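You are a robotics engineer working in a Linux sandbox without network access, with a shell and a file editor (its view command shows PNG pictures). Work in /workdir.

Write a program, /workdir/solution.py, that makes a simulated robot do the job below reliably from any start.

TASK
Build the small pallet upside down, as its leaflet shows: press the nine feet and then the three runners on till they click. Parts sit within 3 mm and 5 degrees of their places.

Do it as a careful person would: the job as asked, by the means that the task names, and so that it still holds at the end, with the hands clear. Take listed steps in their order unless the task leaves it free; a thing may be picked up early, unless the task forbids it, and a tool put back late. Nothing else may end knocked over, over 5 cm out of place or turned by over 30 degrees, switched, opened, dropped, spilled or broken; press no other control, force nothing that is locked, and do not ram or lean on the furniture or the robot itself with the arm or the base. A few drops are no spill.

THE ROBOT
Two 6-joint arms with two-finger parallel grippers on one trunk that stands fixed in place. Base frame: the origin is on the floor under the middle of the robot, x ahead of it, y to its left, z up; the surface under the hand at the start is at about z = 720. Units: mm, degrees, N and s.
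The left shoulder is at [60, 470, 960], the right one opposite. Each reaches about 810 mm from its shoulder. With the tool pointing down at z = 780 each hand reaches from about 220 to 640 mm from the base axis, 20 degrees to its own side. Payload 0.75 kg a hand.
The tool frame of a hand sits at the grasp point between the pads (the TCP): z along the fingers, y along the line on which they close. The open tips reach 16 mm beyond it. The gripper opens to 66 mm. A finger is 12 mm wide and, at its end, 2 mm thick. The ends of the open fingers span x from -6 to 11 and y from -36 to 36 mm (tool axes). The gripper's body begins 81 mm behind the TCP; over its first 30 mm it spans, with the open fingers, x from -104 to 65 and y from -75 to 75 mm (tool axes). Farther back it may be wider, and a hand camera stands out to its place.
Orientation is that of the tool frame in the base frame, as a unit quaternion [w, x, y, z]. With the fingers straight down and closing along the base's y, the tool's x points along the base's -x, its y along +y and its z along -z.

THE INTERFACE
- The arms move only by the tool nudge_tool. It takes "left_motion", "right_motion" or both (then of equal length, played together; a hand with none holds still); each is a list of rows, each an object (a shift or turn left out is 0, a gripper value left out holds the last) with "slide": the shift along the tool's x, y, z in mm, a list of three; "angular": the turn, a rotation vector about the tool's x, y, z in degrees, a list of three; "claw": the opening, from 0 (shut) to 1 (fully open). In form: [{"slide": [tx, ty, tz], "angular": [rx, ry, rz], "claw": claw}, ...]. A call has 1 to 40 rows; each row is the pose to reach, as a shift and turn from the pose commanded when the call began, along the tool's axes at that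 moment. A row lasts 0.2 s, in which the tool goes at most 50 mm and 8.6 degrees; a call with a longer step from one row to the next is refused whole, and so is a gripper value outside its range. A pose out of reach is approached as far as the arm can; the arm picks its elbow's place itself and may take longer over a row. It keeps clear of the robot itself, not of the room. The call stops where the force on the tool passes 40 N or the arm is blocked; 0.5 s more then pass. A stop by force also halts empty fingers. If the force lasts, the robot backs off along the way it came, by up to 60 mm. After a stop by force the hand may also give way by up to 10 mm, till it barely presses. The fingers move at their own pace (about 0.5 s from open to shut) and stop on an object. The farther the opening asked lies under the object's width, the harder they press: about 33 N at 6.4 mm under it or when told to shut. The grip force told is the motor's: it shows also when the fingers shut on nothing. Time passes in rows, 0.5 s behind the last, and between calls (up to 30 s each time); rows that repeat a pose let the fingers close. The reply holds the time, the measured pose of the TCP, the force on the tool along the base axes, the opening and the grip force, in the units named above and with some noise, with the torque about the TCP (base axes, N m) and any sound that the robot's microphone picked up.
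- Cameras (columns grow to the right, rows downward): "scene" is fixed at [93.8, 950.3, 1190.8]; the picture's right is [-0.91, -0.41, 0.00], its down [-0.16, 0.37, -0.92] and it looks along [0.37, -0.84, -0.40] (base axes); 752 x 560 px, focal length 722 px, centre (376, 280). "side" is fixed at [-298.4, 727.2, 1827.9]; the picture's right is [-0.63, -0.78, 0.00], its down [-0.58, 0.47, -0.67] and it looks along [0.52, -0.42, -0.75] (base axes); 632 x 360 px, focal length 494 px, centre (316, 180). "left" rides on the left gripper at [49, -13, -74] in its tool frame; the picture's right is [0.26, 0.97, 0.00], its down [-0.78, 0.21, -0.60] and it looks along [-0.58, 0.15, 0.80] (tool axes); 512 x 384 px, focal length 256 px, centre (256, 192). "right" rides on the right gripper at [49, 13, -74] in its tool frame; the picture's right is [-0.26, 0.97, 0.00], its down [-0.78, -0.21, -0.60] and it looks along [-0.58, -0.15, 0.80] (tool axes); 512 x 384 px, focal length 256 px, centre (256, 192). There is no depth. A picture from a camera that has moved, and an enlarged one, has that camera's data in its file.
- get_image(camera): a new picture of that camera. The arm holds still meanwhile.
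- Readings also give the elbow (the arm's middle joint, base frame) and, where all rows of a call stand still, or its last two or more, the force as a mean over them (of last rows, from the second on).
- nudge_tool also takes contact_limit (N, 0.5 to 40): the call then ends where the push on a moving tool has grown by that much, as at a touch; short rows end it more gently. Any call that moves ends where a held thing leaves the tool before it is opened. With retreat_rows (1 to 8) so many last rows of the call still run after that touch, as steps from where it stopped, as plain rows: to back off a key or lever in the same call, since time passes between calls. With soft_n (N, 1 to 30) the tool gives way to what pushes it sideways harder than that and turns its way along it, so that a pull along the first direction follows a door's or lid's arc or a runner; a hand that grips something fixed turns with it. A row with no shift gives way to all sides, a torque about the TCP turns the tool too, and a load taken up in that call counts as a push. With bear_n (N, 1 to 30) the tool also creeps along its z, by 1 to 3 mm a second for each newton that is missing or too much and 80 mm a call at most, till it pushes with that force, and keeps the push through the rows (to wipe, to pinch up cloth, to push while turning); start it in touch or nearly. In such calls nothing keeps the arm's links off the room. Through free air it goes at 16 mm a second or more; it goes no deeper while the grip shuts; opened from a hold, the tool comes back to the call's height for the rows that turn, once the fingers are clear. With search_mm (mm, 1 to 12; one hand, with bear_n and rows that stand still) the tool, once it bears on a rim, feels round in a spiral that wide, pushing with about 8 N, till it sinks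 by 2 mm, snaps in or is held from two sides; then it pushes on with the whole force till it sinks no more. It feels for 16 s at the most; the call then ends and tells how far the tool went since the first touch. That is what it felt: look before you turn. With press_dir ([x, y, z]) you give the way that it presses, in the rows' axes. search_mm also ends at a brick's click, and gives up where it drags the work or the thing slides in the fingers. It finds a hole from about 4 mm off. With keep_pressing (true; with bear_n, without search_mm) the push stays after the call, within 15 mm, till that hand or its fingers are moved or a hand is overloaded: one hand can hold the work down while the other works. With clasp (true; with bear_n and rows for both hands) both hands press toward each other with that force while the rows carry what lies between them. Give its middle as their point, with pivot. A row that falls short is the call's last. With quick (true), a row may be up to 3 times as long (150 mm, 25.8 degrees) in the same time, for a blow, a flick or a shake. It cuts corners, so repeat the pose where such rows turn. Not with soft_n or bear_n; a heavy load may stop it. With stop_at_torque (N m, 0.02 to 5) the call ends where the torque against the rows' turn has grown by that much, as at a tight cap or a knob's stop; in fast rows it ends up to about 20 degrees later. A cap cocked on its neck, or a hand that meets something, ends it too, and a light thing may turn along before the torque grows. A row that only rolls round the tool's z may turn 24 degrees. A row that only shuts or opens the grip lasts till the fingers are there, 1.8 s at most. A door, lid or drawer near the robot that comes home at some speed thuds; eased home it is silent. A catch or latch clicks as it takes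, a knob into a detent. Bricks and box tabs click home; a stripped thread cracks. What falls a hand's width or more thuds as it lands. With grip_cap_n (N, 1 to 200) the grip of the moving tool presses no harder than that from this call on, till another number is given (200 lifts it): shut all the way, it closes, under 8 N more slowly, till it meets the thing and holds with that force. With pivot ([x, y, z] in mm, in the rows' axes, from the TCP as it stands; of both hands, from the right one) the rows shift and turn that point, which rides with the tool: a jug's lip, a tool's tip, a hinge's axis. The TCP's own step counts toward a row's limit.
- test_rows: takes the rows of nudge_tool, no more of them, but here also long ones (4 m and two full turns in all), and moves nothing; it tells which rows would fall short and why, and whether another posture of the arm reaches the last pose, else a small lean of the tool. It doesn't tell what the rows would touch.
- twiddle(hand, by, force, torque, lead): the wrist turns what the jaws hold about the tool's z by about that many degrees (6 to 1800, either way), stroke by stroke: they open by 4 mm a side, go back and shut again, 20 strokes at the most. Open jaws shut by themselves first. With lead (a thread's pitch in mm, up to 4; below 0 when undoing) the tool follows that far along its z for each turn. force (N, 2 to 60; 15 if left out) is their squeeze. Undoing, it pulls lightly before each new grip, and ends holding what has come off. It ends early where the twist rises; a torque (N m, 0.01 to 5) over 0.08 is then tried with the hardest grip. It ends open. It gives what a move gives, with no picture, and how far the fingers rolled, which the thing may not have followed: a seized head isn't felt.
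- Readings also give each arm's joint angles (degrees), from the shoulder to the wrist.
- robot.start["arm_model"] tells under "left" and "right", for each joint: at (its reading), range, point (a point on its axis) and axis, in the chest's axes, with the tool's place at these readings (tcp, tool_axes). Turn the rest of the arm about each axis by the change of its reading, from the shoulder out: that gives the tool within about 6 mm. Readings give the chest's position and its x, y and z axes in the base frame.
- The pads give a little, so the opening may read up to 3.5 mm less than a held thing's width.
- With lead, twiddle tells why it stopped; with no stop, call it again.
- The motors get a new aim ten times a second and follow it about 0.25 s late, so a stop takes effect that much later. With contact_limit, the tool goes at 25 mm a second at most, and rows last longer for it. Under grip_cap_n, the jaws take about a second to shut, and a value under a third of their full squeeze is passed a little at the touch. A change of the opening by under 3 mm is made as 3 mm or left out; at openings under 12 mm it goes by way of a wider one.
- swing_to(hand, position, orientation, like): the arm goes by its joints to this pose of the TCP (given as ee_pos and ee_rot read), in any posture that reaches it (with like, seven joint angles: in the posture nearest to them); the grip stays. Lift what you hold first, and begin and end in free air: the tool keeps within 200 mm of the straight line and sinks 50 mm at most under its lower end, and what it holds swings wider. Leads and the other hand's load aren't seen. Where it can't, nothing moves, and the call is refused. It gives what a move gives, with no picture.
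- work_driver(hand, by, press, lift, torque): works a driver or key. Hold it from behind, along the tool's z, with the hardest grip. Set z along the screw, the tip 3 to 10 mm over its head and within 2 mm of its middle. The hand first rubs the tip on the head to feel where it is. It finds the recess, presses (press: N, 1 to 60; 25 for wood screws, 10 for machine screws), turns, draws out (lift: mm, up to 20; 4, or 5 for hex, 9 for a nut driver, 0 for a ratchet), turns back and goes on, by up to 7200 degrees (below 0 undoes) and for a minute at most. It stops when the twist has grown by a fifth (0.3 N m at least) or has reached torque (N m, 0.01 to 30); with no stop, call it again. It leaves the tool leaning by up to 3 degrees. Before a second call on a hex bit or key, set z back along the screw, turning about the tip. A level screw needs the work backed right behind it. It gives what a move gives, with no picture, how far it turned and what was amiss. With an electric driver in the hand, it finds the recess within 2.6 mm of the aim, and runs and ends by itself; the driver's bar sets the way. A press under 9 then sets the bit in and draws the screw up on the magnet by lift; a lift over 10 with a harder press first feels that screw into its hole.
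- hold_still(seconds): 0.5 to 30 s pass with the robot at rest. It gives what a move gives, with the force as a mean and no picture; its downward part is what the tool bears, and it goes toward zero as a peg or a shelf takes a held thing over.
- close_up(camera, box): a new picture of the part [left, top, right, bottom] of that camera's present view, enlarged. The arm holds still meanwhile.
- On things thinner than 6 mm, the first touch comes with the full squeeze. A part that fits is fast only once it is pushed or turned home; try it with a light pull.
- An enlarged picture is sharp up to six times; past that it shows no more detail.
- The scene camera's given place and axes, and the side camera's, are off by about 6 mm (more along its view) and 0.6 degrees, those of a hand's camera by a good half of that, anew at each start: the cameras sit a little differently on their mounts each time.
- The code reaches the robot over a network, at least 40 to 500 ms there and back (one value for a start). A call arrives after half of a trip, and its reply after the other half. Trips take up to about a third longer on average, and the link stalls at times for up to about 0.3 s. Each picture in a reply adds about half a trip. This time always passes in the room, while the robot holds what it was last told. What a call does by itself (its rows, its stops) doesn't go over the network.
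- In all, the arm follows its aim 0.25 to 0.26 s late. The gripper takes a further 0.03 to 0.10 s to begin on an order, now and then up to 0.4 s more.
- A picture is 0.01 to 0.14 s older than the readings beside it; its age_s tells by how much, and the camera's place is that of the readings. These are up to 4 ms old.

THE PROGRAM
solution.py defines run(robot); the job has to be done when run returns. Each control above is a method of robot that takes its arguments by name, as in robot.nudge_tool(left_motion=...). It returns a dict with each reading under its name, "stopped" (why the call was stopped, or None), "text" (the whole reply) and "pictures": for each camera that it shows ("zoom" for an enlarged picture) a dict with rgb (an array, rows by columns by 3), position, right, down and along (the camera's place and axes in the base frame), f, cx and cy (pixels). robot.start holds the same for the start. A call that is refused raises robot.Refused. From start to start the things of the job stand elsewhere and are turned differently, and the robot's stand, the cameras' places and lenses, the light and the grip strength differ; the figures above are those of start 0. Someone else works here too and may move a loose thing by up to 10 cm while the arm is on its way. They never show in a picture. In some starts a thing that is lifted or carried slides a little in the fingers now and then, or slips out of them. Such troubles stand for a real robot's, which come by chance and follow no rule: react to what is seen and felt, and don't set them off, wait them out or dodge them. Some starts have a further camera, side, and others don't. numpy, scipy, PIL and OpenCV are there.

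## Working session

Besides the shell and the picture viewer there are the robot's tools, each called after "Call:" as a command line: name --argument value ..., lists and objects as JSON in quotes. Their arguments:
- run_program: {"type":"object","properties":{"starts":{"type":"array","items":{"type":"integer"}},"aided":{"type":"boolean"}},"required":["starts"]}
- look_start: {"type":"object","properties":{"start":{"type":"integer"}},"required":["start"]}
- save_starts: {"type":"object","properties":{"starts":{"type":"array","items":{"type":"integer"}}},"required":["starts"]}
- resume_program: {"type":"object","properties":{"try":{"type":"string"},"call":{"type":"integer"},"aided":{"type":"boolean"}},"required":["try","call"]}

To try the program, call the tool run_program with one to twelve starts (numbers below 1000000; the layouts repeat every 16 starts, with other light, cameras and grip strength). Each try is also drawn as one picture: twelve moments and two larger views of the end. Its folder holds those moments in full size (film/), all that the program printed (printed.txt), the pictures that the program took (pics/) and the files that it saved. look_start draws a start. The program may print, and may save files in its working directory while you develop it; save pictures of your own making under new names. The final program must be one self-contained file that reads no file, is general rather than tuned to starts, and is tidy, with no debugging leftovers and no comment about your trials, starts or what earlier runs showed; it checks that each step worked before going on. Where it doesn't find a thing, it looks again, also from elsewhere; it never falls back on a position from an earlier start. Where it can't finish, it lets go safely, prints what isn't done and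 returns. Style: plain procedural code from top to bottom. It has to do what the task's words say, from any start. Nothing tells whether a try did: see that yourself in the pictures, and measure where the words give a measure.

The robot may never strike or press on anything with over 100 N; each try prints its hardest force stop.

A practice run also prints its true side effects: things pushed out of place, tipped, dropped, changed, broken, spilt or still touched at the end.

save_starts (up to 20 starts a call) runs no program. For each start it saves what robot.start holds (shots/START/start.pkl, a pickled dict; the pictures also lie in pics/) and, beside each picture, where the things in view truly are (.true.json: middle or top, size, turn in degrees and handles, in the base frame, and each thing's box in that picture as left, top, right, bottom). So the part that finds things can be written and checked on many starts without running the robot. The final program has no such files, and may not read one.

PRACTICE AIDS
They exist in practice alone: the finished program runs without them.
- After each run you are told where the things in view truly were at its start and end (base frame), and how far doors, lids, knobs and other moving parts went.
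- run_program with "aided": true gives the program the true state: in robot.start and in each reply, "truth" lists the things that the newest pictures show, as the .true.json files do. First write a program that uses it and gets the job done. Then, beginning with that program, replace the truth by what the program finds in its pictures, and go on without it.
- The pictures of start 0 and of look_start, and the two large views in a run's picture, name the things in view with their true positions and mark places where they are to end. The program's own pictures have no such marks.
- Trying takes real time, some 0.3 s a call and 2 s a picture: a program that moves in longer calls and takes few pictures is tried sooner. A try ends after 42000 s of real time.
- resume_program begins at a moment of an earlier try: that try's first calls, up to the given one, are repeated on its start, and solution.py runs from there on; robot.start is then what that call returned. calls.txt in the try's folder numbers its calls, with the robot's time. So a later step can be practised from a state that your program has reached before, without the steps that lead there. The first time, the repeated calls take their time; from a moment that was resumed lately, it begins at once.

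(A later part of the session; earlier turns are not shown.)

```bash
cd /workdir; mkdir -p src; cat > src/core.py <<'EOF'
import cv2
import numpy as np
from scipy.optimize import least_squares
from scipy.spatial.transform import Rotation

SIDE = {"left": 1, "right": -1}
UP = np.array([0.0, 0.0, 1.0])
TABLE_Z = 720.0

UPPER_ARM = np.array([59.55, 0.0, 300.0])
FOREARM = 300.0
HAND_LENGTH = 199.7
JOINT_LOW = np.array([-175.0, -104.0, 2.0, -175.0, -105.0, -175.0])
JOINT_HIGH = np.array([175.0, 70.0, 178.0, 175.0, 126.0, 175.0])

DECK_Z = 746.0
RIB_Z = 742.0
ROW_X = 118.4
COLUMN_Y = 168.0
RING_RADIUS = 25.6
RIBS_X = (-79.2, -39.1, 39.1, 79.2)
RIBS_Y = (-126.0, -84.0, -42.0, 42.0, 84.0, 126.0)
SOCKETS = [(x, y) for x in (ROW_X, 0.0, -ROW_X) for y in (-COLUMN_Y, 0.0, COLUMN_Y)]

# Calibration of an arm: joint offsets (6), camera shift (3) and turn (3), base shift (3) and lean (2), elbow sag.
CALIBRATION_SPREAD = np.array([1.5, 1.0, 1.0, 3, 3, 3, 3, 3, 3, 0.4, 0.4, 0.4, 12, 12, 12, 0.4, 0.4, 0.4])

world = {}
arms = {}


# ---------------------------------------------------------------- geometry

def turn(vector):
    """Rotation matrix of a rotation vector in degrees."""
    return cv2.Rodrigues(np.radians(np.asarray(vector, float)))[0]


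def turn_of(matrix):
    return np.degrees(Rotation.from_matrix(matrix).as_rotvec())


def about_y(degrees):
    c, s = np.cos(np.radians(degrees)), np.sin(np.radians(degrees))
    return np.array([[c, 0, s], [0, 1, 0], [-s, 0, c]])


def about_z(degrees):
    c, s = np.cos(np.radians(degrees)), np.sin(np.radians(degrees))
    return np.array([[c, -s, 0], [s, c, 0], [0, 0, 1]])


def unit(vector):
    return vector / np.maximum(np.linalg.norm(vector, axis=-1, keepdims=True), 1e-9)


def wrap(degrees, period=360.0):
    return (degrees + period / 2) % period - period / 2


def heading(vector):
    return np.degrees(np.arctan2(vector[1], vector[0]))


def pointing(yaw, tilt):
    """Tool axes with the fingers down, leaning by tilt toward the compass direction yaw."""
    return about_z(yaw) @ about_y(180.0 - tilt)


# ---------------------------------------------------------------- kinematics

def shoulder(hand):
    return np.array([60.0, 470.0 * SIDE[hand], 960.0])


def chain(hand, q):
    """Nominal tool place, tool axes and Jacobian (mm and degrees per degree) at joint angles q."""
    sign = -SIDE[hand]
    base = shoulder(hand)
    upper = about_z(sign * q[0]) @ about_y(q[1])
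    elbow = base + upper @ UPPER_ARM
    fore = upper @ about_y(q[2])
    wrist = elbow + FOREARM * fore[:, 2]
    pitched = fore @ about_z(sign * q[3]) @ about_y(q[4])
    axes = pitched @ about_z(sign * q[5])
    place = wrist + HAND_LENGTH * axes[:, 2]
    spin = np.array([sign * UP, upper[:, 1], upper[:, 1], sign * fore[:, 2], pitched[:, 1], sign * axes[:, 2]])
    lever = place - np.array([base, base, elbow, wrist, wrist, wrist])
    return place, axes, np.vstack([np.radians(np.cross(spin, lever)).T, spin.T])


def true_tool(hand, q, calibration=None):
    """Where the tool truly is when the joints read q."""
    c = arms[hand]["calibration"] if calibration is None else calibration
    angles = q + c[:6]
    angles[2] += c[17] * np.sin(np.radians(q[1] + q[2]))
    place, axes, jacobian = chain(hand, angles)
    lean = turn([c[15], c[16], 0.0])
    return shoulder(hand) + c[12:15] + lean @ (place - shoulder(hand)), lean @ axes, jacobian


def true_camera(hand, q, calibration=None):
    c = arms[hand]["calibration"] if calibration is None else calibration
    place, axes, _ = true_tool(hand, q, c)
    return place + axes @ (arms[hand]["camera_place"] + c[6:9]), axes @ turn(c[9:12]) @ arms[hand]["camera_axes"]


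def solve_joints(forward, q, place, axes, damping=0.02):
    """Joint angles near q for which forward(q) gives the pose."""
    weight = np.array([1, 1, 1, 3.0, 3.0, 3.0])
    q = np.array(q, float)
    for _ in range(40):
        p, a, jacobian = forward(q)
        miss = np.r_[place - p, turn_of(axes @ a.T)] * weight
        jacobian = jacobian * weight[:, None]
        step = np.linalg.solve(jacobian.T @ jacobian + damping * np.eye(6), jacobian.T @ miss)
        q += step * min(1.0, 15.0 / max(np.abs(step).max(), 1e-9))
        q[2] = max(q[2], 14.0)
        if np.abs(miss).max() < 0.03 or np.abs(step).max() < 0.003:
            break
    return q


def joints_of(hand, reply):
    """Joint readings, refined by the finer reading of the tool's pose."""
    q = np.delete(np.array(reply[hand + "_joint angles"], float), 2)
    w, x, y, z = reply[hand + "_ee_rot"]
    place, axes, jacobian = chain(hand, q)
    miss = np.r_[reply[hand + "_ee_pos"] - place, turn_of(Rotation.from_quat([x, y, z, w]).as_matrix() @ axes.T)]
    weight = np.array([1 / 0.1] * 3 + [1 / 0.06] * 3)
    jacobian = jacobian * weight[:, None]
    return q + np.linalg.solve(jacobian.T @ jacobian + np.eye(6) / 0.04 ** 2, jacobian.T @ (miss * weight))


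def note(reply):
    for hand, arm in arms.items():
        if hand + "_joint angles" in reply:
            arm["q"] = joints_of(hand, reply)
            arm["width"] = reply[hand + "_grip_width"]
    return reply


def tool(hand):
    return true_tool(hand, arms[hand]["q"])[:2]


def camera_axes_of(picture):
    u, _, vt = np.linalg.svd(np.array([picture["right"], picture["down"], picture["along"]], float).T)
    return u @ vt


def set_up(robot):
    world.clear()
    arms.clear()
    for hand in SIDE:
        q = joints_of(hand, robot.start)
        place, axes, _ = chain(hand, q)
        picture = robot.start["pictures"][hand]
        arms[hand] = {"q": q, "aim": (place, axes), "width": robot.start[hand + "_grip_width"],
                      "calibration": np.zeros(len(CALIBRATION_SPREAD)),
                      "camera_place": axes.T @ (np.array(picture["position"]) - place),
                      "camera_axes": axes.T @ camera_axes_of(picture)}


# ---------------------------------------------------------------- pictures

def view_of(picture, place, axes):
    rgb = picture["rgb"].astype(np.float32)
    return {"rgb": rgb, "place": place, "axes": axes, "f": picture["f"],
            "centre": np.array([picture["cx"] - 0.5, picture["cy"] - 0.5])}


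def project(view, points):
    """Pixels and depths of points."""
    local = (np.asarray(points, float) - view["place"]) @ view["axes"]
    depth = local[..., 2]
    pixels = view["f"] * local[..., :2] / np.maximum(depth, 1.0)[..., None] + view["centre"]
    return np.where(depth[..., None] > 1.0, pixels, -1e4), depth


def sample(image, pixels):
    pixels = np.clip(pixels, -1e4, 1e4).astype(np.float32)
    return cv2.remap(image, pixels[..., 0], pixels[..., 1], cv2.INTER_LINEAR)


def plane_grid(centre, half_x, half_y, z, step):
    x, y = np.meshgrid(np.arange(-half_x, half_x + step / 2, step), np.arange(-half_y, half_y + step / 2, step),
                       indexing="ij")
    return np.stack([x + centre[0], y + centre[1], np.full_like(x, z)], -1)


def blue_layers(view):
    """Brightness of a view and its mask of deck-blue pixels."""
    if "blue" not in view:
        rgb = cv2.GaussianBlur(view["rgb"], (0, 0), 0.6)
        view["blue"] = (rgb[..., 2] - 1.15 * np.maximum(rgb[..., 0], rgb[..., 1]) > 6).astype(np.float32)
        view["deck_light"] = 0.5 * (rgb[..., 1] + rgb[..., 2])
    return view["deck_light"], view["blue"]


# ---------------------------------------------------------------- the deck

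def on_deck(deck, x, y, z):
    """World place of a point given in the deck's axes; deck is (x, y, yaw)."""
    return about_z(deck[2]) @ np.array([x, y, z], float) + [deck[0], deck[1], 0.0]


def deck_marks():
    """Points and normals on the rings' outer edges and along the ribs' middles, and which of them are ribs."""
    rows = []
    for x, y in SOCKETS:
        for a in np.radians(np.arange(0, 360, 10)):
            rows.append([x + RING_RADIUS * np.cos(a), y + RING_RADIUS * np.sin(a), DECK_Z, np.cos(a), np.sin(a), 0, 0])
    for x in RIBS_X:
        rows += [[x, y, RIB_Z, 1, 0, 0, 1] for y in np.arange(-189, 190, 6.0) if np.abs(y - np.array(RIBS_Y)).min() > 5]
    for y in RIBS_Y:
        rows += [[x, y, RIB_Z, 0, 1, 0, 1] for x in np.arange(-138, 139, 6.0) if np.abs(x - np.array(RIBS_X)).min() > 5]
    rows = np.array(rows, float)
    return rows[:, :3], rows[:, 3:6], rows[:, 6] > 0


DECK_MARKS = deck_marks()


def peaks(response, offsets):
    """Place and height of the highest peak in each row; the height is 0 where a row has none."""
    inner = response[:, 1:-1]
    crest = np.where((inner >= response[:, :-2]) & (inner >= response[:, 2:]), inner, 0.0)
    best = crest.argmax(1) + 1
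    k = np.arange(len(response))
    a, b, c = response[k, best - 1], response[k, best], response[k, best + 1]
    shift = np.clip(0.5 * (a - c) / np.minimum(a - 2 * b + c, -1e-6), -1, 1)
    return offsets[best] + shift * (offsets[1] - offsets[0]), crest.max(1)


def fit_camera_to_deck(view, deck, reaches, spread):
    """Moves a view's camera until the deck's ribs and rings match; spread is its doubt in mm and degrees."""
    light, blue = blue_layers(view)
    blue = cv2.erode(blue, np.ones((3, 3), np.uint8))
    points, normals, is_rib = DECK_MARKS
    points = points @ about_z(deck[2]).T + [deck[0], deck[1], 0.0]
    normals = normals @ about_z(deck[2]).T
    moved = dict(view)
    prior = np.diag(np.repeat([spread[0], spread[1]], 3) ** -2.0)
    for reach in reaches:
        pixels, depth = project(moved, points)
        along = unit(project(moved, points + np.cross(UP, normals))[0] - pixels)
        across = np.stack([along[:, 1], -along[:, 0]], 1)
        scale = (across * (project(moved, points + normals)[0] - pixels)).sum(1)
        across *= np.sign(scale)[:, None]
        scale = np.maximum(np.abs(scale), 1e-3)
        offsets = np.linspace(-reach, reach, 25)
        line = pixels[:, None] + across[:, None] * (offsets * scale[:, None])[..., None]
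        side = across[:, None] * np.where(is_rib, np.maximum(2.4 * scale, 1.6), np.maximum(0.5 * scale, 1.0))[:, None, None]
        before, middle, after = sample(light, line - side), sample(light, line), sample(light, line + side)
        offset, height = peaks(np.where(is_rib[:, None], middle - 0.5 * (before + after), before - after), offsets)
        seen = (depth > 20) & (scale > 0.2) & (sample(blue, line).min(1) > 0.5)
        found = seen & (height > 4)
        target = pixels + across * (offset * scale)[:, None]
        for _ in range(3):
            local = (points - moved["place"]) @ moved["axes"]
            z = np.maximum(local[:, 2:], 1.0)
            miss = ((target - project(moved, points)[0]) * across).sum(1)
            pull = moved["f"] / z * np.c_[across, -(across * local[:, :2]).sum(1, keepdims=True) / z] @ moved["axes"].T
            jacobian = -np.c_[pull, np.radians(np.cross(points - moved["place"], pull))]
            weight = found / (1 + (miss / (0.2 * reach * scale + 0.1)) ** 2) / (0.6 ** 2 + (0.5 * scale) ** 2)
            weight *= np.where(is_rib, 1.0, 0.5)
            information = jacobian.T @ (jacobian * weight[:, None])
            so_far = np.r_[moved["place"] - view["place"], turn_of(moved["axes"] @ view["axes"].T)]
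            step = np.linalg.solve(information + prior, jacobian.T @ (weight * miss) - prior @ so_far)
            moved["place"] = moved["place"] + step[:3]
            moved["axes"] = turn(step[3:]) @ moved["axes"]
    good = found & (np.abs(miss) < 0.5 + 0.6 * scale)
    moved.update(information=information, matches=int(good.sum()), share=good.sum() / max(seen.sum(), 1),
                 ring_matches=int((good & ~is_rib).sum()))
    return moved


def deck_pattern(step):
    grid = plane_grid((0, 0), 165, 215, 0, step / 3)
    x, y = grid[..., 0], grid[..., 1]
    inside = (np.abs(x) < 150) & (np.abs(y) < 200)
    top = np.zeros_like(inside)
    for sx, sy in SOCKETS:
        top |= np.abs(np.hypot(x - sx, y - sy) - 21) < 4.5
    for rib in RIBS_X:
        top |= inside & (np.abs(x - rib) < 1.5)
    for rib in RIBS_Y:
        top |= inside & (np.abs(y - rib) < 1.5)
    top = cv2.GaussianBlur(top.astype(np.float32), (0, 0), 3.0)[::3, ::3]
    return (top - cv2.GaussianBlur(top, (0, 0), 8 / step)) * inside[::3, ::3], inside[::3, ::3].astype(np.float32)


def search_deck(view, around, span, yaws, scales):
    """Likely poses (x, y, yaw, scale) of the deck in a view, the best first."""
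    step = 3.0
    light, blue = blue_layers(view)
    pattern, inside = deck_pattern(step)
    outline = np.where(inside > 0, 1.0, -3.0).astype(np.float32)
    grid = plane_grid((0, 0), 165 + span, 215 + span, 0, step)
    found = []
    for yaw in yaws:
        for scale in scales:
            pixels = project(view, scale * grid @ about_z(yaw).T + [around[0], around[1], RIB_Z + 1])[0]
            mask, flat = sample(blue, pixels), np.log(sample(light, pixels) + 15)
            mean = cv2.GaussianBlur(flat * mask, (0, 0), 8 / step) / (cv2.GaussianBlur(mask, (0, 0), 8 / step) + 1e-3)
            score = cv2.matchTemplate((flat - mean) * mask, pattern, cv2.TM_CCORR)
            score += 0.02 * cv2.matchTemplate(mask, outline, cv2.TM_CCORR)
            _, value, _, (j, i) = cv2.minMaxLoc(score)
            middle = scale * about_z(yaw) @ [i * step - span, j * step - span, 0]
            found.append((value, (around[0] + middle[0], around[1] + middle[1], yaw, scale)))
    return [pose for _, pose in sorted(found, reverse=True)]


def is_good_fit(fit):
    return fit["matches"] >= 120 and fit["share"] > 0.6 and fit["ring_matches"] >= 20


def locate_from_deck(view, deck, around, span, yaws):
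    """The pose of a poorly known camera in the frame in which the deck lies at the given pose, or None."""
    fits = []
    for x, y, yaw, scale in search_deck(view, around, span, yaws, (0.94, 1.0, 1.06))[:3]:
        back = about_z(deck[2] - yaw)
        guess = dict(view, axes=back @ view["axes"],
                     place=back @ (view["place"] - [x, y, RIB_Z]) / scale + [deck[0], deck[1], RIB_Z])
        fit = fit_camera_to_deck(guess, deck, (9, 9, 6, 6, 4, 2.5, 2), (30, 8))
        fits.append(fit)
        if is_good_fit(fit) and fit["share"] > 0.75:
            break
    best = max(fits, key=lambda fit: fit["matches"])
    return best if is_good_fit(best) else None


# ---------------------------------------------------------------- motion

def rows_through(hand, poses, claw, pace):
    """Rows that lead the commanded pose smoothly through poses (in the readings' frame)."""
    start_place, start_axes = arms[hand]["aim"]
    poses = [(start_place, start_axes)] + list(poses)
    turns = [turn_of(b[1] @ a[1].T) for a, b in zip(poses, poses[1:])]
    lengths = [max(np.linalg.norm(b[0] - a[0]) / pace, np.linalg.norm(t) / 5.2, 1e-6)
               for a, b, t in zip(poses, poses[1:], turns)]
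    marks = np.r_[0, np.cumsum(lengths)]
    count = int(np.ceil(marks[-1])) + (1 if marks[-1] > 0.3 else 0)
    path = []
    for i in range(1, count + 1):
        s = marks[-1] * (0.5 - 0.5 * np.cos(np.pi * i / count))
        k = min(np.searchsorted(marks, s, side="right") - 1, len(turns) - 1)
        part = (s - marks[k]) / lengths[k]
        path.append((poses[k][0] + part * (poses[k + 1][0] - poses[k][0]), turn(part * turns[k]) @ poses[k][1]))
    return path


def send(robot, hand, path, claw=None, **options):
    """Plays a path of commanded poses, one row each."""
    for first in range(0, len(path), 40):
        place, axes = arms[hand]["aim"]
        rows = [{"slide": (axes.T @ (p - place)).tolist(), "angular": turn_of(axes.T @ a).tolist()}
                for p, a in path[first:first + 40]]
        if claw is not None:
            for row in rows:
                row["claw"] = float(claw)
        reply = note(robot.nudge_tool(**{hand + "_motion": rows}, **options))
        arms[hand]["aim"] = path[first:first + 40][-1]
        if reply["stopped"]:
            arms[hand]["aim"] = chain(hand, arms[hand]["q"])[:2]
            break
    return reply


def move(robot, hand, targets, claw=None, pace=30.0, **options):
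    """Moves the true tool along straight lines through the target poses."""
    q = arms[hand]["q"]
    place, axes = tool(hand)
    poses = []
    for goal_place, goal_axes in targets:
        swing = turn_of(goal_axes @ axes.T)
        pieces = int(max(np.linalg.norm(goal_place - place) / 60, np.linalg.norm(swing) / 20)) + 1
        for i in range(1, pieces + 1):
            q = solve_joints(lambda angles: true_tool(hand, angles), q,
                             place + (goal_place - place) * i / pieces, turn(swing * i / pieces) @ axes)
            poses.append(chain(hand, q)[:2])
        place, axes = goal_place, goal_axes
    return send(robot, hand, rows_through(hand, poses, claw, pace), claw, **options)


def look(robot, hand, box=None):
    """A view from a hand's camera with its calibrated pose."""
    if box is None:
        picture = robot.get_image(camera=hand)["pictures"][hand]
    else:
        picture = robot.close_up(camera=hand, box=[int(v) for v in box])["pictures"]["zoom"]
    arm = arms[hand]
    axes = camera_axes_of(picture) @ arm["camera_axes"].T
    place = np.array(picture["position"]) - axes @ arm["camera_place"]
    p, a, jacobian = chain(hand, arm["q"])
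    weight = np.array([1 / 0.1] * 3 + [1 / 0.02] * 3)
    jacobian = jacobian * weight[:, None]
    miss = np.r_[place - p, turn_of(axes @ a.T)] * weight
    arm["q"] = arm["q"] + np.linalg.solve(jacobian.T @ jacobian + np.eye(6) / 0.2 ** 2, jacobian.T @ miss)
    view = view_of(picture, *true_camera(hand, arm["q"]))
    view.update(hand=hand, q=arm["q"].copy(), width=arm["width"])
    return view


def park(robot, hand):
    place, axes = tool(hand)
    rest = np.array([300.0, 400.0 * SIDE[hand], 990.0])
    above = np.array([place[0], place[1], max(place[2], 900.0)])
    move(robot, hand, [(above, axes), (rest, pointing(-15.0 * SIDE[hand], 0))])


# ---------------------------------------------------------------- calibration

def fit_calibration(hand, fits):
    """The calibration that best explains the camera poses found from the deck, and each pose's miss in mm."""
    roots = [np.linalg.cholesky(np.linalg.inv(np.linalg.inv(fit["information"] + 1e-4 * np.eye(6))
                                              + np.diag([0.25] * 3 + [0.05] * 3) ** 2)).T for fit in fits]

    def misses(c):
        poses = [true_camera(hand, fit["q"], c) for fit in fits]
        return np.array([np.r_[fit["place"] - p, turn_of(fit["axes"] @ a.T)] for fit, (p, a) in zip(fits, poses)])

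    def residuals(c):
        return np.r_[np.concatenate([root @ miss for root, miss in zip(roots, misses(c))]), c / CALIBRATION_SPREAD]

    c = least_squares(residuals, arms[hand]["calibration"], x_scale=CALIBRATION_SPREAD).x
    return c, np.linalg.norm(misses(c) * [1, 1, 1, 4, 4, 4], axis=1)


# Per pose: place from the deck's middle (y toward the hand's side), height, yaw off the arm's line, tilt, roll.
CALIBRATION_POSES = [(-150, 130, 940, 0, -12, 0), (-60, 230, 860, -20, 5, -45), (-40, 90, 840, 15, 25, 0),
                     (-170, 30, 850, 25, 10, 55), (-130, 60, 900, -30, 20, 15), (-40, 20, 900, 0, 15, -75),
                     (-190, 230, 850, -10, 0, 0), (30, 200, 880, -10, 15, -70), (-110, 110, 830, 10, -10, 20)]


def reach_of(hand, place, axes):
    return np.linalg.norm(place - HAND_LENGTH * axes[:, 2] - shoulder(hand))


def within_reach(hand, place, axes, limit=585.0):
    """The place, drawn toward the shoulder if the wrist could not get there."""
    toward = unit((shoulder(hand) - place) * [1, 1, 0])
    return place + toward * max(0.0, reach_of(hand, place, axes) - limit)


def calibrate(robot, hand):
    """Finds an arm's reading errors from several views of the deck."""
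    side, fits = SIDE[hand], []
    for dx, dy, z, yaw, tilt, roll in CALIBRATION_POSES:
        deck = world["deck"]
        place = np.array([deck[0] + dx, deck[1] + side * dy, z], float)
        axes = pointing(heading(place - shoulder(hand)) + side * yaw, tilt) @ about_z(-side * roll)
        move(robot, hand, [(within_reach(hand, place, axes), axes)])
        view = look(robot, hand)
        fit = locate_from_deck(view, deck, deck, 60, deck[2] + np.arange(-6, 7, 2))
        if fit is not None:
            fits.append(fit)
            arms[hand]["calibration"], misses = fit_calibration(hand, fits)
            print(hand, fit["matches"], fit["ring_matches"], round(fit["share"], 2), fit["place"] - view["place"], misses)
        else:
            print(hand, "no fit")
    print(arms[hand]["calibration"])
EOF
cat > src/exp1.py <<'EOF'

import pickle
np.set_printoptions(precision=2,suppress=True,linewidth=170)
def err(hand,p,R):
    a,b=tool(hand); return np.r_[a-p,turn_of(b@R.T)]
def run(robot):
    set_up(robot)
    dk=[t for t in robot.start['truth'] if t['name']=='pallet deck'][0]
    world['deck']=np.array(dk['centre'][:2]+[dk['yaw']+90])
    park(robot,'right')
    calibrate(robot,'left')
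    h='left'
    rng=np.random.default_rng(0)
    for tgt,tilt in (((0,168),0),((118,0),25),((-118,168),0),((-118,0),0)):
        p=on_deck(world['deck'],*tgt,820);R=pointing(heading(p-shoulder(h)),tilt)
        print('target',tgt)
        move(robot,h,[(p+[0,0,60],R),(p,R)]);print('arrive',err(h,p,R))
        note(robot.hold_still(seconds=1));print('hold',err(h,p,R))
        for k in range(4):
            e=err(h,p,R);ap,aR=arms[h]['aim']
            send(robot,h,[(ap-e[:3],turn(-e[3:])@aR)]*2);print(' it',err(h,p,R))
        for rep in range(2):
            p=p+rng.normal(0,3,3)
            q=solve_joints(lambda a:true_tool(h,a),arms[h]['q'],p,R)
            path=[chain(h,q+np.array([.5,1.8,1.2,1,1,1])*a*(-1)**i)[:2] for i,a in enumerate(np.repeat(np.linspace(1,0,8),1))]
            send(robot,h,path);print(' dither',err(h,p,R), arms[h]['q']-q)
        for rep in range(2):
            p=p+rng.normal(0,3,3)
            q=solve_joints(lambda a:true_tool(h,a),arms[h]['q'],p,R)
            path=[chain(h,q+np.array([.5,1.8,1.2,1,1,1])*a*(-1)**i)[:2] for i,a in enumerate(np.linspace(1,0,8)) for _ in (0,1)]
            send(robot,h,path);print(' dither2',err(h,p,R), arms[h]['q']-q)
    q0=arms[h]['q'].copy();qa=solve_joints(lambda a:chain(h,a),q0,*arms[h]['aim'])
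    for j in range(6):
        out=[]
        for d in [.25,.5,.75,1,1.5,2,1.5,1,.5,0,-.5,-1,-1.5,-2,0]:
            qq=qa.copy();qq[j]+=d;send(robot,h,[chain(h,qq)[:2]]);out.append(arms[h]['q'][j]-qa[j])
        print(j,np.array(out))
EOF
cat src/core.py src/exp1.py > solution.py
```

```text
(no output)
```

Call:
run_program --starts '[2,10]' --aided true

```text
start 2: the program crashed; ended at 63 s after 36 calls; force stops 0; side effects: none; picture: runs/005_start2/film.png
truly, at the start (base frame, mm): pallet deck middle [420.0, 74.0, 733.0], turned -91.0 degrees; pallet foot middle [343.0, 495.0, 756.0], turned -92.0 degrees; pallet foot middle [340.0, 419.0, 756.0], turned -92.0 degrees; pallet foot middle [337.0, 343.0, 756.0], turned -92.0 degrees; pallet foot middle [431.0, 491.0, 756.0], turned -92.0 degrees; pallet foot middle [428.0, 415.0, 756.0], turned -92.0 degrees; pallet foot middle [425.0, 339.0, 756.0], turned -92.0 degrees; pallet foot middle [519.0, 487.0, 756.0], turned -92.0 degrees; pallet foot middle [516.0, 411.0, 756.0], turned -92.0 degrees; pallet foot middle [513.0, 336.0, 756.0], turned -92.0 degrees; pallet runner middle [430.0, -206.0, 737.0], turned -81.0 degrees; pallet runner middle [442.0, -283.0, 737.0], turned -81.0 degrees; pallet runner middle [454.0, -360.0, 737.0], turned -81.0 degrees; foot tray middle [428.0, 415.0, 725.0], turned -92.0 degrees; runner tray middle [442.0, -283.0, 724.0], turned -81.0 degrees; pallet leaflet middle [753.0, 100.0, 853.0], turned -90.0 degrees
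truly, at the end (base frame, mm): pallet deck middle [420.0, 74.0, 733.0], turned -91.0 degrees; pallet foot middle [343.0, 495.0, 756.0], turned -92.0 degrees; pallet foot middle [340.0, 419.0, 756.0], turned -92.0 degrees; pallet foot middle [337.0, 343.0, 756.0], turned -92.0 degrees; pallet foot middle [431.0, 491.0, 756.0], turned -92.0 degrees; pallet foot middle [428.0, 415.0, 756.0], turned -92.0 degrees; pallet foot middle [425.0, 339.0, 756.0], turned -92.0 degrees; pallet foot middle [519.0, 487.0, 756.0], turned -92.0 degrees; pallet foot middle [516.0, 411.0, 756.0], turned -92.0 degrees; pallet foot middle [513.0, 336.0, 756.0], turned -92.0 degrees; pallet runner middle [430.0, -206.0, 737.0], turned -81.0 degrees; pallet runner middle [442.0, -283.0, 737.0], turned -81.0 degrees; pallet runner middle [454.0, -360.0, 737.0], turned -81.0 degrees; pallet leaflet middle [753.0, 100.0, 853.0], turned -90.0 degrees; runner tray middle [442.0, -283.0, 724.0], turned -81.0 degrees; left full carton flap middle [534.0, -605.0, 1122.0], turned to 243.0 degrees (shut 0.0, open 190.0)
truly, parts that move: left full carton flap turns from 0 (shut) to 190 (open) degrees: 243 at the start, 243 to 243 on the way, 243 at the end
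left 607 211 0.99 [0.51 6.49 4.14] [0.05]
left 640 255 0.97 [-0.08  0.28 -0.35] [0.11 0.1 ]
left 341 119 0.89 [-1.27  2.23 -1.45] [0.21 0.15 0.1 ]
left 436 153 0.99 [ 0.44  0.32 -0.33] [0.48 0.25 0.36 0.54]
left 468 153 0.95 [ 0.07 -0.28 -0.27] [0.55 0.33 0.43 0.55 0.24]
left 413 160 0.97 [ 0.8  -0.5   1.52] [0.5  0.38 0.41 0.68 0.4  1.27]
left 645 215 0.98 [-0.52 -0.08  0.46] [0.56 0.35 0.44 0.71 0.36 1.33 0.55]
left 634 244 0.97 [ 0.23 -0.04  0.81] [0.58 0.33 0.48 0.72 0.44 1.16 0.54 0.64]
left 408 157 0.98 [-0.14 -0.28 -0.29] [0.48 0.36 0.42 0.78 0.38 1.22 0.51 0.7  0.47]
[-1.48 -0.02  0.41  3.4   0.51 -1.97  2.41  3.05 -1.28  0.33 -0.27 -0.02 -1.02  0.86  0.19 -0.19 -0.12 -0.28]
target (0, 168)
arrive [ 1.75  0.27  4.96 -0.14 -0.51  0.09]
hold [ 1.52  0.6   4.34 -0.12 -0.42  0.16]
 it [ 0.73  1.27 -0.77  0.13  0.   -0.08]
 it [-0.05  0.76 -1.14  0.05  0.17 -0.03]
 it [-0.47 -0.35 -1.2   0.06  0.15  0.09]
 it [-0.59 -0.35 -1.16  0.08  0.19  0.09]
 dither [-2.42  3.58 -7.42  0.68  0.71 -0.  ] [-0.14  0.75  0.42 -0.25 -0.22  0.01]
 dither [-0.31  1.97 -4.57  0.61  0.51 -0.15] [-0.09  0.71 -0.19 -0.3   0.24 -0.06]
 dither2 [-0.12  2.48 -4.89  0.44  0.41 -0.1 ] [-0.2   0.64  0.01 -0.2  -0.07 -0.18]
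 dither2 [ 0.08  1.18 -3.73  0.41  0.35 -0.11] [-0.07  0.6  -0.19 -0.2   0.1  -0.06]
target (118, 0)
arrive [ 3.97  1.08  5.16  0.33 -0.18  0.2 ]
hold [ 3.79  1.3   4.18  0.37 -0.13  0.22]
 it [-0.06  0.07 -1.64  0.03  0.14 -0.02]
 it [-0.73  0.6  -2.93  0.09  0.24  0.05]
 it [-0.26  0.05 -3.55 -0.06 -0.12 -0.09]
 it [-1.95  1.05 -4.43  0.27  0.4  -0.08]
Traceback (most recent call last):
  File "solution.py", line 489, in run
    send(robot,h,path);print(' dither',err(h,p,R), arms[h]['q']-q)
    ~~~~^^^^^^^^^^^^^^
  File "solution.py", line 363, in send
    reply = note(robot.nudge_tool(**{hand + "_motion": rows}, **options))
                 ~~~~~~~~~~~~~~~~^^^^^^^^^^^^^^^^^^^^^^^^^^^^^^^^^^^^^^^
Refused: row 2 steps farther than a row can; nothing moved

start 10: the program crashed; ended at 47 s after 26 calls; force stops 0; side effects: none; picture: runs/005_start10/film.png
truly, at the start (base frame, mm): pallet deck middle [514.0, -26.0, 733.0], turned -91.0 degrees; pallet foot middle [442.0, 396.0, 756.0], turned -90.0 degrees; pallet foot middle [442.0, 320.0, 756.0], turned -90.0 degrees; pallet foot middle [442.0, 244.0, 756.0], turned -90.0 degrees; pallet foot middle [530.0, 396.0, 756.0], turned -90.0 degrees; pallet foot middle [530.0, 320.0, 756.0], turned -90.0 degrees; pallet foot middle [530.0, 244.0, 756.0], turned -90.0 degrees; pallet foot middle [618.0, 396.0, 756.0], turned -90.0 degrees; pallet foot middle [618.0, 320.0, 756.0], turned -90.0 degrees; pallet foot middle [727.0, 358.0, 743.0], turned 142.0 degrees; pallet runner middle [556.0, -318.0, 737.0], turned -101.0 degrees; pallet runner middle [541.0, -394.0, 737.0], turned -101.0 degrees; pallet runner middle [526.0, -471.0, 737.0], turned -101.0 degrees; foot tray middle [530.0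, 320.0, 725.0], turned -90.0 degrees; barcode reader middle [440.0, 640.0, 742.0], turned -30.0 degrees; runner tray middle [541.0, -394.0, 724.0], turned -101.0 degrees
truly, at the end (base frame, mm): pallet deck middle [514.0, -26.0, 733.0], turned -91.0 degrees; pallet foot middle [442.0, 396.0, 756.0], turned -90.0 degrees; pallet foot middle [442.0, 320.0, 756.0], turned -90.0 degrees; pallet foot middle [442.0, 244.0, 756.0], turned -90.0 degrees; pallet foot middle [530.0, 396.0, 756.0], turned -90.0 degrees; pallet foot middle [530.0, 320.0, 756.0], turned -90.0 degrees; pallet foot middle [530.0, 244.0, 756.0], turned -90.0 degrees; pallet foot middle [618.0, 396.0, 756.0], turned -90.0 degrees; pallet foot middle [618.0, 320.0, 756.0], turned -90.0 degrees; pallet foot middle [727.0, 358.0, 743.0], turned 142.0 degrees; pallet runner middle [556.0, -318.0, 737.0], turned -101.0 degrees; pallet runner middle [541.0, -394.0, 737.0], turned -101.0 degrees; pallet runner middle [526.0, -471.0, 737.0], turned -101.0 degrees; foot tray middle [530.0, 320.0, 725.0], turned -90.0 degrees; pallet leaflet middle [854.0, 65.0, 853.0], turned -86.0 degrees; runner tray middle [541.0, -394.0, 724.0], turned -101.0 degrees
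left 603 201 0.99 [3.61 1.04 9.68] [0.04]
left 595 219 0.98 [ 1.46  2.57 -0.38] [0.49 0.25]
left 339 115 0.94 [-3.1   0.04 -0.  ] [0.21 0.41 0.35]
left 422 138 0.99 [ 0.95  1.52 -0.1 ] [0.37 0.37 0.77 0.54]
left 471 135 0.98 [-0.15 -0.04 -0.48] [0.42 0.41 0.72 0.56 0.43]
left 416 159 1.0 [-0.28 -0.6   1.29] [0.35 0.56 0.63 0.57 0.51 1.16]
left 658 229 0.99 [-0.59  0.12 -0.4 ] [0.43 0.76 0.65 0.54 0.38 1.15 0.44]
left 636 247 0.98 [0.15 0.32 0.64] [0.44 0.66 0.7  0.59 0.46 1.16 0.44 0.68]
left 399 160 0.99 [ 0.09 -0.18 -0.27] [0.37 0.69 0.67 0.58 0.45 1.19 0.49 0.73 0.4 ]
[ 0.65 -0.36  0.08 -1.05  2.6   0.29  1.16 -1.97 -5.81  0.12 -0.03  0.02 10.48  0.71  0.11  0.15  0.31 -0.11]
target (0, 168)
arrive [ 1.39 -2.35  7.89 -0.18 -0.71  0.08]
hold [ 1.26 -1.82  6.83 -0.16 -0.68  0.14]
 it [ 0.9  -0.1   0.91 -0.25 -0.22  0.07]
 it [-0.78  1.   -3.07  0.15  0.32  0.06]
 it [-1.16  1.5  -1.93  0.32  0.56 -0.31]
 it [-0.32  1.55 -1.86  0.35  0.31  0.11]
Traceback (most recent call last):
  File "solution.py", line 489, in run
    send(robot,h,path);print(' dither',err(h,p,R), arms[h]['q']-q)
    ~~~~^^^^^^^^^^^^^^
  File "solution.py", line 363, in send
    reply = note(robot.nudge_tool(**{hand + "_motion": rows}, **options))
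                 ~~~~~~~~~~~~~~~~^^^^^^^^^^^^^^^^^^^^^^^^^^^^^^^^^^^^^^^
Refused: row 2 steps farther than a row can; nothing moved
```

```bash
cd /workdir; cat > src/exp1.py <<'EOF'

import pickle
np.set_printoptions(precision=2,suppress=True,linewidth=170)
def err(hand,p,R):
    a,b=tool(hand); return np.r_[a-p,turn_of(b@R.T)]
def run(robot):
    set_up(robot)
    park(robot,'right')
    h='left'
    for p,tilt in (((420,250,840),0),((560,80,840),25)):
        p=np.array(p,float);R=pointing(heading(p-shoulder(h)),tilt)
        move(robot,h,[(p+[0,0,60],R),(p,R)]);print('arrive',err(h,p,R))
        qa=solve_joints(lambda a:chain(h,a),arms[h]['q'],*arms[h]['aim'])
        print(qa)
        for k in range(5):
            r=note(robot.hold_still(seconds=2));print('hold',r['time'],arms[h]['q']-qa)
        D=[.3,.6,.9,1.2,1.6,2,1.6,1.2,.8,.4,0,-.5,-1,-1.5,-2,-2.5,-2,-1,0]
        print(' ',np.array(D))
        for j in range(6):
            out=[]
            for d in D:
                qq=qa.copy();qq[j]+=d;send(robot,h,[chain(h,qq)[:2]]);out.append(arms[h]['q'][j]-qa[j])
            print(j,np.array(out))
EOF
cat src/core.py src/exp1.py > solution.py
```

```text
(no output)
```

Call:
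run_program --starts '[2,8]' --aided true

```text
start 2: the program ran to its end; ended at 208 s after 241 calls; force stops 0; side effects: none; picture: runs/006_start2/film.png
truly, at the start (base frame, mm): pallet deck middle [420.0, 74.0, 733.0], turned -91.0 degrees; pallet foot middle [343.0, 495.0, 756.0], turned -92.0 degrees; pallet foot middle [340.0, 419.0, 756.0], turned -92.0 degrees; pallet foot middle [337.0, 343.0, 756.0], turned -92.0 degrees; pallet foot middle [431.0, 491.0, 756.0], turned -92.0 degrees; pallet foot middle [428.0, 415.0, 756.0], turned -92.0 degrees; pallet foot middle [425.0, 339.0, 756.0], turned -92.0 degrees; pallet foot middle [519.0, 487.0, 756.0], turned -92.0 degrees; pallet foot middle [516.0, 411.0, 756.0], turned -92.0 degrees; pallet foot middle [513.0, 336.0, 756.0], turned -92.0 degrees; pallet runner middle [430.0, -206.0, 737.0], turned -81.0 degrees; pallet runner middle [442.0, -283.0, 737.0], turned -81.0 degrees; pallet runner middle [454.0, -360.0, 737.0], turned -81.0 degrees; foot tray middle [428.0, 415.0, 725.0], turned -92.0 degrees; runner tray middle [442.0, -283.0, 724.0], turned -81.0 degrees; pallet leaflet middle [753.0, 100.0, 853.0], turned -90.0 degrees
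truly, at the end (base frame, mm): pallet deck middle [420.0, 74.0, 733.0], turned -91.0 degrees; pallet foot middle [343.0, 495.0, 756.0], turned -92.0 degrees; pallet foot middle [340.0, 419.0, 756.0], turned -92.0 degrees; pallet foot middle [337.0, 343.0, 756.0], turned -92.0 degrees; pallet foot middle [431.0, 491.0, 756.0], turned -92.0 degrees; pallet foot middle [428.0, 415.0, 756.0], turned -92.0 degrees; pallet foot middle [425.0, 339.0, 756.0], turned -92.0 degrees; pallet foot middle [519.0, 487.0, 756.0], turned -92.0 degrees; pallet foot middle [516.0, 411.0, 756.0], turned -92.0 degrees; pallet foot middle [513.0, 336.0, 756.0], turned -92.0 degrees; pallet runner middle [430.0, -206.0, 737.0], turned -81.0 degrees; pallet runner middle [442.0, -283.0, 737.0], turned -81.0 degrees; pallet runner middle [454.0, -360.0, 737.0], turned -81.0 degrees; pallet leaflet middle [753.0, 100.0, 853.0], turned -90.0 degrees; runner tray middle [442.0, -283.0, 724.0], turned -81.0 degrees; left full carton flap middle [534.0, -605.0, 1122.0], turned to 243.0 degrees (shut 0.0, open 190.0)
truly, parts that move: left full carton flap turns from 0 (shut) to 190 (open) degrees: 243 at the start, 243 to 243 on the way, 243 at the end
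arrive [ 2.41 -1.51  4.92 -0.32 -0.36 -0.01]
[ 31.43  23.75 100.98   0.    55.27  -0.  ]
hold 8.5 [-0.03 -0.25 -0.47  0.11  0.33 -0.1 ]
hold 11.0 [-0.02 -0.17 -0.28  0.09  0.02  0.01]
hold 13.6 [ 0.04 -0.14 -0.26  0.    0.03  0.01]
hold 16.1 [ 0.06 -0.15 -0.19  0.01  0.01  0.02]
hold 18.7 [ 0.06 -0.12 -0.17  0.04  0.02  0.04]
  [ 0.3  0.6  0.9  1.2  1.6  2.   1.6  1.2  0.8  0.4  0.  -0.5 -1.  -1.5 -2.  -2.5 -2.  -1.   0. ]
0 [ 0.17  0.4   0.69  1.08  1.37  1.78  1.72  1.46  1.05  0.56  0.22 -0.22 -0.71 -1.23 -1.73 -2.35 -2.12 -1.03  0.01]
1 [ 0.05  0.19  0.55  0.8   1.06  1.64  1.69  1.68  1.67  1.67  1.65  1.22  0.54  0.24 -0.47 -0.55 -0.55 -0.55 -0.38]
2 [-0.15  0.09  0.52  0.88  1.2   1.84  1.84  1.31  1.01  0.69  0.29 -0.35 -0.67 -0.97 -1.6  -1.88 -1.96 -1.53 -0.52]
3 [-0.09  0.53  0.5   1.12  1.1   1.69  1.68  1.23  0.89  0.42 -0.1  -0.51 -0.98 -1.47 -1.92 -2.41 -2.2  -1.38 -0.35]
4 [ 0.02  0.4   0.42  1.33  1.5   1.62  1.72  1.59  1.11  1.08  0.59 -0.22 -0.41 -0.95 -1.74 -1.97 -2.19 -1.5   0.05]
5 [ 0.01  0.1   1.03  1.12  1.7   1.9   1.89  1.7   1.02  0.89  0.43 -0.18 -0.67 -1.4  -1.7  -1.98 -1.89 -1.28 -0.28]
arrive [1.69 0.31 5.   0.17 0.05 0.33]
[37.95 48.6  59.41 -0.   46.99  0.  ]
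hold 110.8 [-0.04  0.02 -0.91 -0.27  1.1   0.41]
hold 113.4 [-0.03  0.13 -0.9  -0.29  1.1   0.42]
hold 116.0 [-0.02  0.19 -0.92 -0.29  1.09  0.42]
hold 118.5 [ 0.    0.21 -0.92 -0.31  1.1   0.4 ]
hold 121.0 [ 0.01  0.26 -0.9  -0.3   1.03  0.4 ]
  [ 0.3  0.6  0.9  1.2  1.6  2.   1.6  1.2  0.8  0.4  0.  -0.5 -1.  -1.5 -2.  -2.5 -2.  -1.   0. ]
0 [ 0.22  0.5   0.66  0.96  1.52  1.87  1.8   1.38  1.02  0.56  0.15 -0.43 -1.03 -1.38 -1.73 -2.28 -2.18 -1.14 -0.13]
1 [0.61 0.62 1.   1.11 1.52 1.86 1.88 1.89 1.89 1.88 1.88 1.9  1.64 1.19 0.77 0.16 0.13 0.11 0.12]
2 [-0.71 -0.2   0.09  0.81  0.92  1.11  1.16  0.81  0.3  -0.   -0.19 -1.1  -1.73 -2.29 -2.42 -2.91 -2.95 -2.61 -1.36]
3 [-0.18 -0.07 -0.01  0.89  0.89  1.42  1.22  1.18  0.38  0.31 -0.2  -1.01 -1.1  -1.82 -2.12 -2.9  -2.69 -1.68 -0.51]
4 [ 0.4   0.99  1.08  1.08  1.49  2.15  2.27  1.86  1.13  0.88  0.8   0.09 -0.2  -1.06 -1.09 -1.5  -1.73 -1.02 -0.08]
5 [ 0.18  0.38  0.52  1.02  1.83  1.93  1.93  1.53  1.02  0.51 -0.08 -0.46 -0.89 -1.3  -1.82 -2.61 -2.1  -1.19 -0.32]

start 8: the program ran to its end; ended at 219 s after 241 calls; force stops 0; side effects: none; picture: runs/006_start8/film.png
truly, at the start (base frame, mm): pallet deck middle [445.0, 80.0, 733.0], turned -90.0 degrees; pallet foot middle [378.0, 512.0, 756.0], turned -96.0 degrees; pallet foot middle [369.0, 436.0, 756.0], turned -96.0 degrees; pallet foot middle [361.0, 361.0, 756.0], turned -96.0 degrees; pallet foot middle [465.0, 502.0, 756.0], turned -96.0 degrees; pallet foot middle [457.0, 427.0, 756.0], turned -96.0 degrees; pallet foot middle [448.0, 351.0, 756.0], turned -96.0 degrees; pallet foot middle [552.0, 492.0, 756.0], turned -96.0 degrees; pallet foot middle [544.0, 417.0, 756.0], turned -96.0 degrees; pallet foot middle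 [535.0, 341.0, 756.0], turned -96.0 degrees; pallet runner middle [443.0, -187.0, 737.0], turned -88.0 degrees; pallet runner middle [446.0, -265.0, 737.0], turned -88.0 degrees; pallet runner middle [449.0, -343.0, 737.0], turned -88.0 degrees; foot tray middle [457.0, 427.0, 725.0], turned -96.0 degrees; runner tray middle [446.0, -265.0, 724.0], turned -88.0 degrees
truly, at the end (base frame, mm): pallet deck middle [445.0, 80.0, 733.0], turned -90.0 degrees; pallet foot middle [378.0, 512.0, 756.0], turned -96.0 degrees; pallet foot middle [369.0, 436.0, 756.0], turned -96.0 degrees; pallet foot middle [361.0, 361.0, 756.0], turned -96.0 degrees; pallet foot middle [465.0, 502.0, 756.0], turned -96.0 degrees; pallet foot middle [457.0, 427.0, 756.0], turned -96.0 degrees; pallet foot middle [448.0, 351.0, 756.0], turned -96.0 degrees; pallet foot middle [552.0, 492.0, 756.0], turned -96.0 degrees; pallet foot middle [544.0, 417.0, 756.0], turned -96.0 degrees; pallet foot middle [535.0, 341.0, 756.0], turned -96.0 degrees; pallet runner middle [443.0, -187.0, 737.0], turned -88.0 degrees; pallet runner middle [446.0, -265.0, 737.0], turned -88.0 degrees; pallet runner middle [449.0, -343.0, 737.0], turned -88.0 degrees; pallet leaflet middle [743.0, 94.0, 853.0], turned -82.0 degrees; runner tray middle [446.0, -265.0, 724.0], turned -88.0 degrees; left full carton flap middle [534.0, -605.0, 1122.0], turned to 243.0 degrees (shut 0.0, open 190.0)
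truly, parts that move: left full carton flap turns from 0 (shut) to 190 (open) degrees: 243 at the start, 243 to 243 on the way, 243 at the end
arrive [ 3.1   1.09  7.21 -0.05 -0.42  0.06]
[ 31.43  23.75 100.98  -0.    55.27   0.  ]
hold 8.4 [-0.26 -0.57 -0.47 -0.21  0.74 -0.08]
hold 11.1 [-0.23 -0.54 -0.39 -0.19  0.69 -0.08]
hold 13.7 [-0.22 -0.49 -0.36 -0.2   0.7  -0.1 ]
hold 16.3 [-0.19 -0.46 -0.3  -0.18  0.63 -0.1 ]
hold 18.8 [-0.19 -0.43 -0.28 -0.18  0.62 -0.1 ]
  [ 0.3  0.6  0.9  1.2  1.6  2.   1.6  1.2  0.8  0.4  0.  -0.5 -1.  -1.5 -2.  -2.5 -2.  -1.   0. ]
0 [-0.09  0.33  0.57  1.    1.36  1.63  1.59  1.2   0.85  0.45  0.02 -0.44 -0.89 -1.5  -1.94 -2.38 -2.27 -1.22 -0.15]
1 [-0.15  0.14  0.28  0.65  0.95  1.29  1.37  1.39  1.39  1.38  1.35  1.05  0.56  0.16 -0.23 -0.62 -0.87 -0.87 -0.67]
2 [ 0.32  0.41  0.84  0.93  1.24  1.65  1.63  1.49  1.12  0.6   0.34 -0.18 -0.6  -0.78 -1.34 -2.01 -2.04 -1.47 -0.4 ]
3 [-0.03 -0.02  0.43  0.47  0.89  1.31  1.53  1.1   0.6   0.1   0.09 -0.46 -1.   -1.47 -1.97 -2.68 -2.29 -1.7  -0.59]
4 [ 0.29  0.64  0.8   1.3   1.33  1.79  1.78  1.49  1.2   0.78  0.39 -0.01 -0.56 -1.13 -1.42 -2.22 -1.89 -1.17  0.12]
5 [ 0.53  0.53  1.03  1.49  1.51  1.98  1.98  1.72  1.5   0.71  0.5   0.11 -0.3  -1.11 -1.4  -2.1  -2.1  -0.89  0.02]
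arrive [ 3.73  2.15  5.62  0.18 -0.41  0.09]
[37.95 48.6  59.41 -0.   46.99  0.  ]
hold 115.6 [-0.26 -0.08 -0.68 -0.4   0.62 -0.08]
hold 118.2 [-0.24 -0.   -0.61 -0.38  0.6  -0.07]
hold 120.8 [-0.2   0.03 -0.54 -0.36  0.55 -0.09]
hold 123.4 [-0.19  0.08 -0.53 -0.39  0.59 -0.09]
hold 126.0 [-0.19  0.12 -0.52 -0.38  0.59 -0.08]
  [ 0.3  0.6  0.9  1.2  1.6  2.   1.6  1.2  0.8  0.4  0.  -0.5 -1.  -1.5 -2.  -2.5 -2.  -1.   0. ]
0 [ 0.02  0.45  0.88  1.    1.57  1.81  1.67  1.3   0.77  0.54  0.17 -0.23 -0.79 -1.2  -1.85 -2.38 -2.1  -1.15  0.01]
1 [0.44 0.76 0.84 1.17 1.57 1.71 1.82 1.83 1.85 1.84 1.81 1.81 1.5  1.15 0.52 0.14 0.12 0.08 0.07]
2 [ 0.13  0.22  0.68  1.1   1.11  1.37  1.19  1.15  0.91  0.5   0.18 -0.32 -1.14 -2.1  -2.33 -2.9  -2.9  -2.26 -0.91]
3 [-0.29 -0.2   0.1   0.31  1.11  1.19  1.2   0.9   0.11 -0.08 -0.38 -0.91 -0.94 -1.91 -2.28 -2.69 -2.8  -1.63 -0.99]
4 [ 1.07  1.11  1.17  1.39  2.22  2.57  2.26  2.2   2.08  1.08  0.59 -0.02 -0.42 -0.91 -1.21 -1.61 -1.91 -0.73 -0.38]
5 [ 0.41  0.72  0.83  1.1   1.53  1.93  1.92  1.31  1.34  0.6   0.32  0.21 -0.79 -1.19 -1.59 -2.01 -2.07 -1.09  0.23]
```

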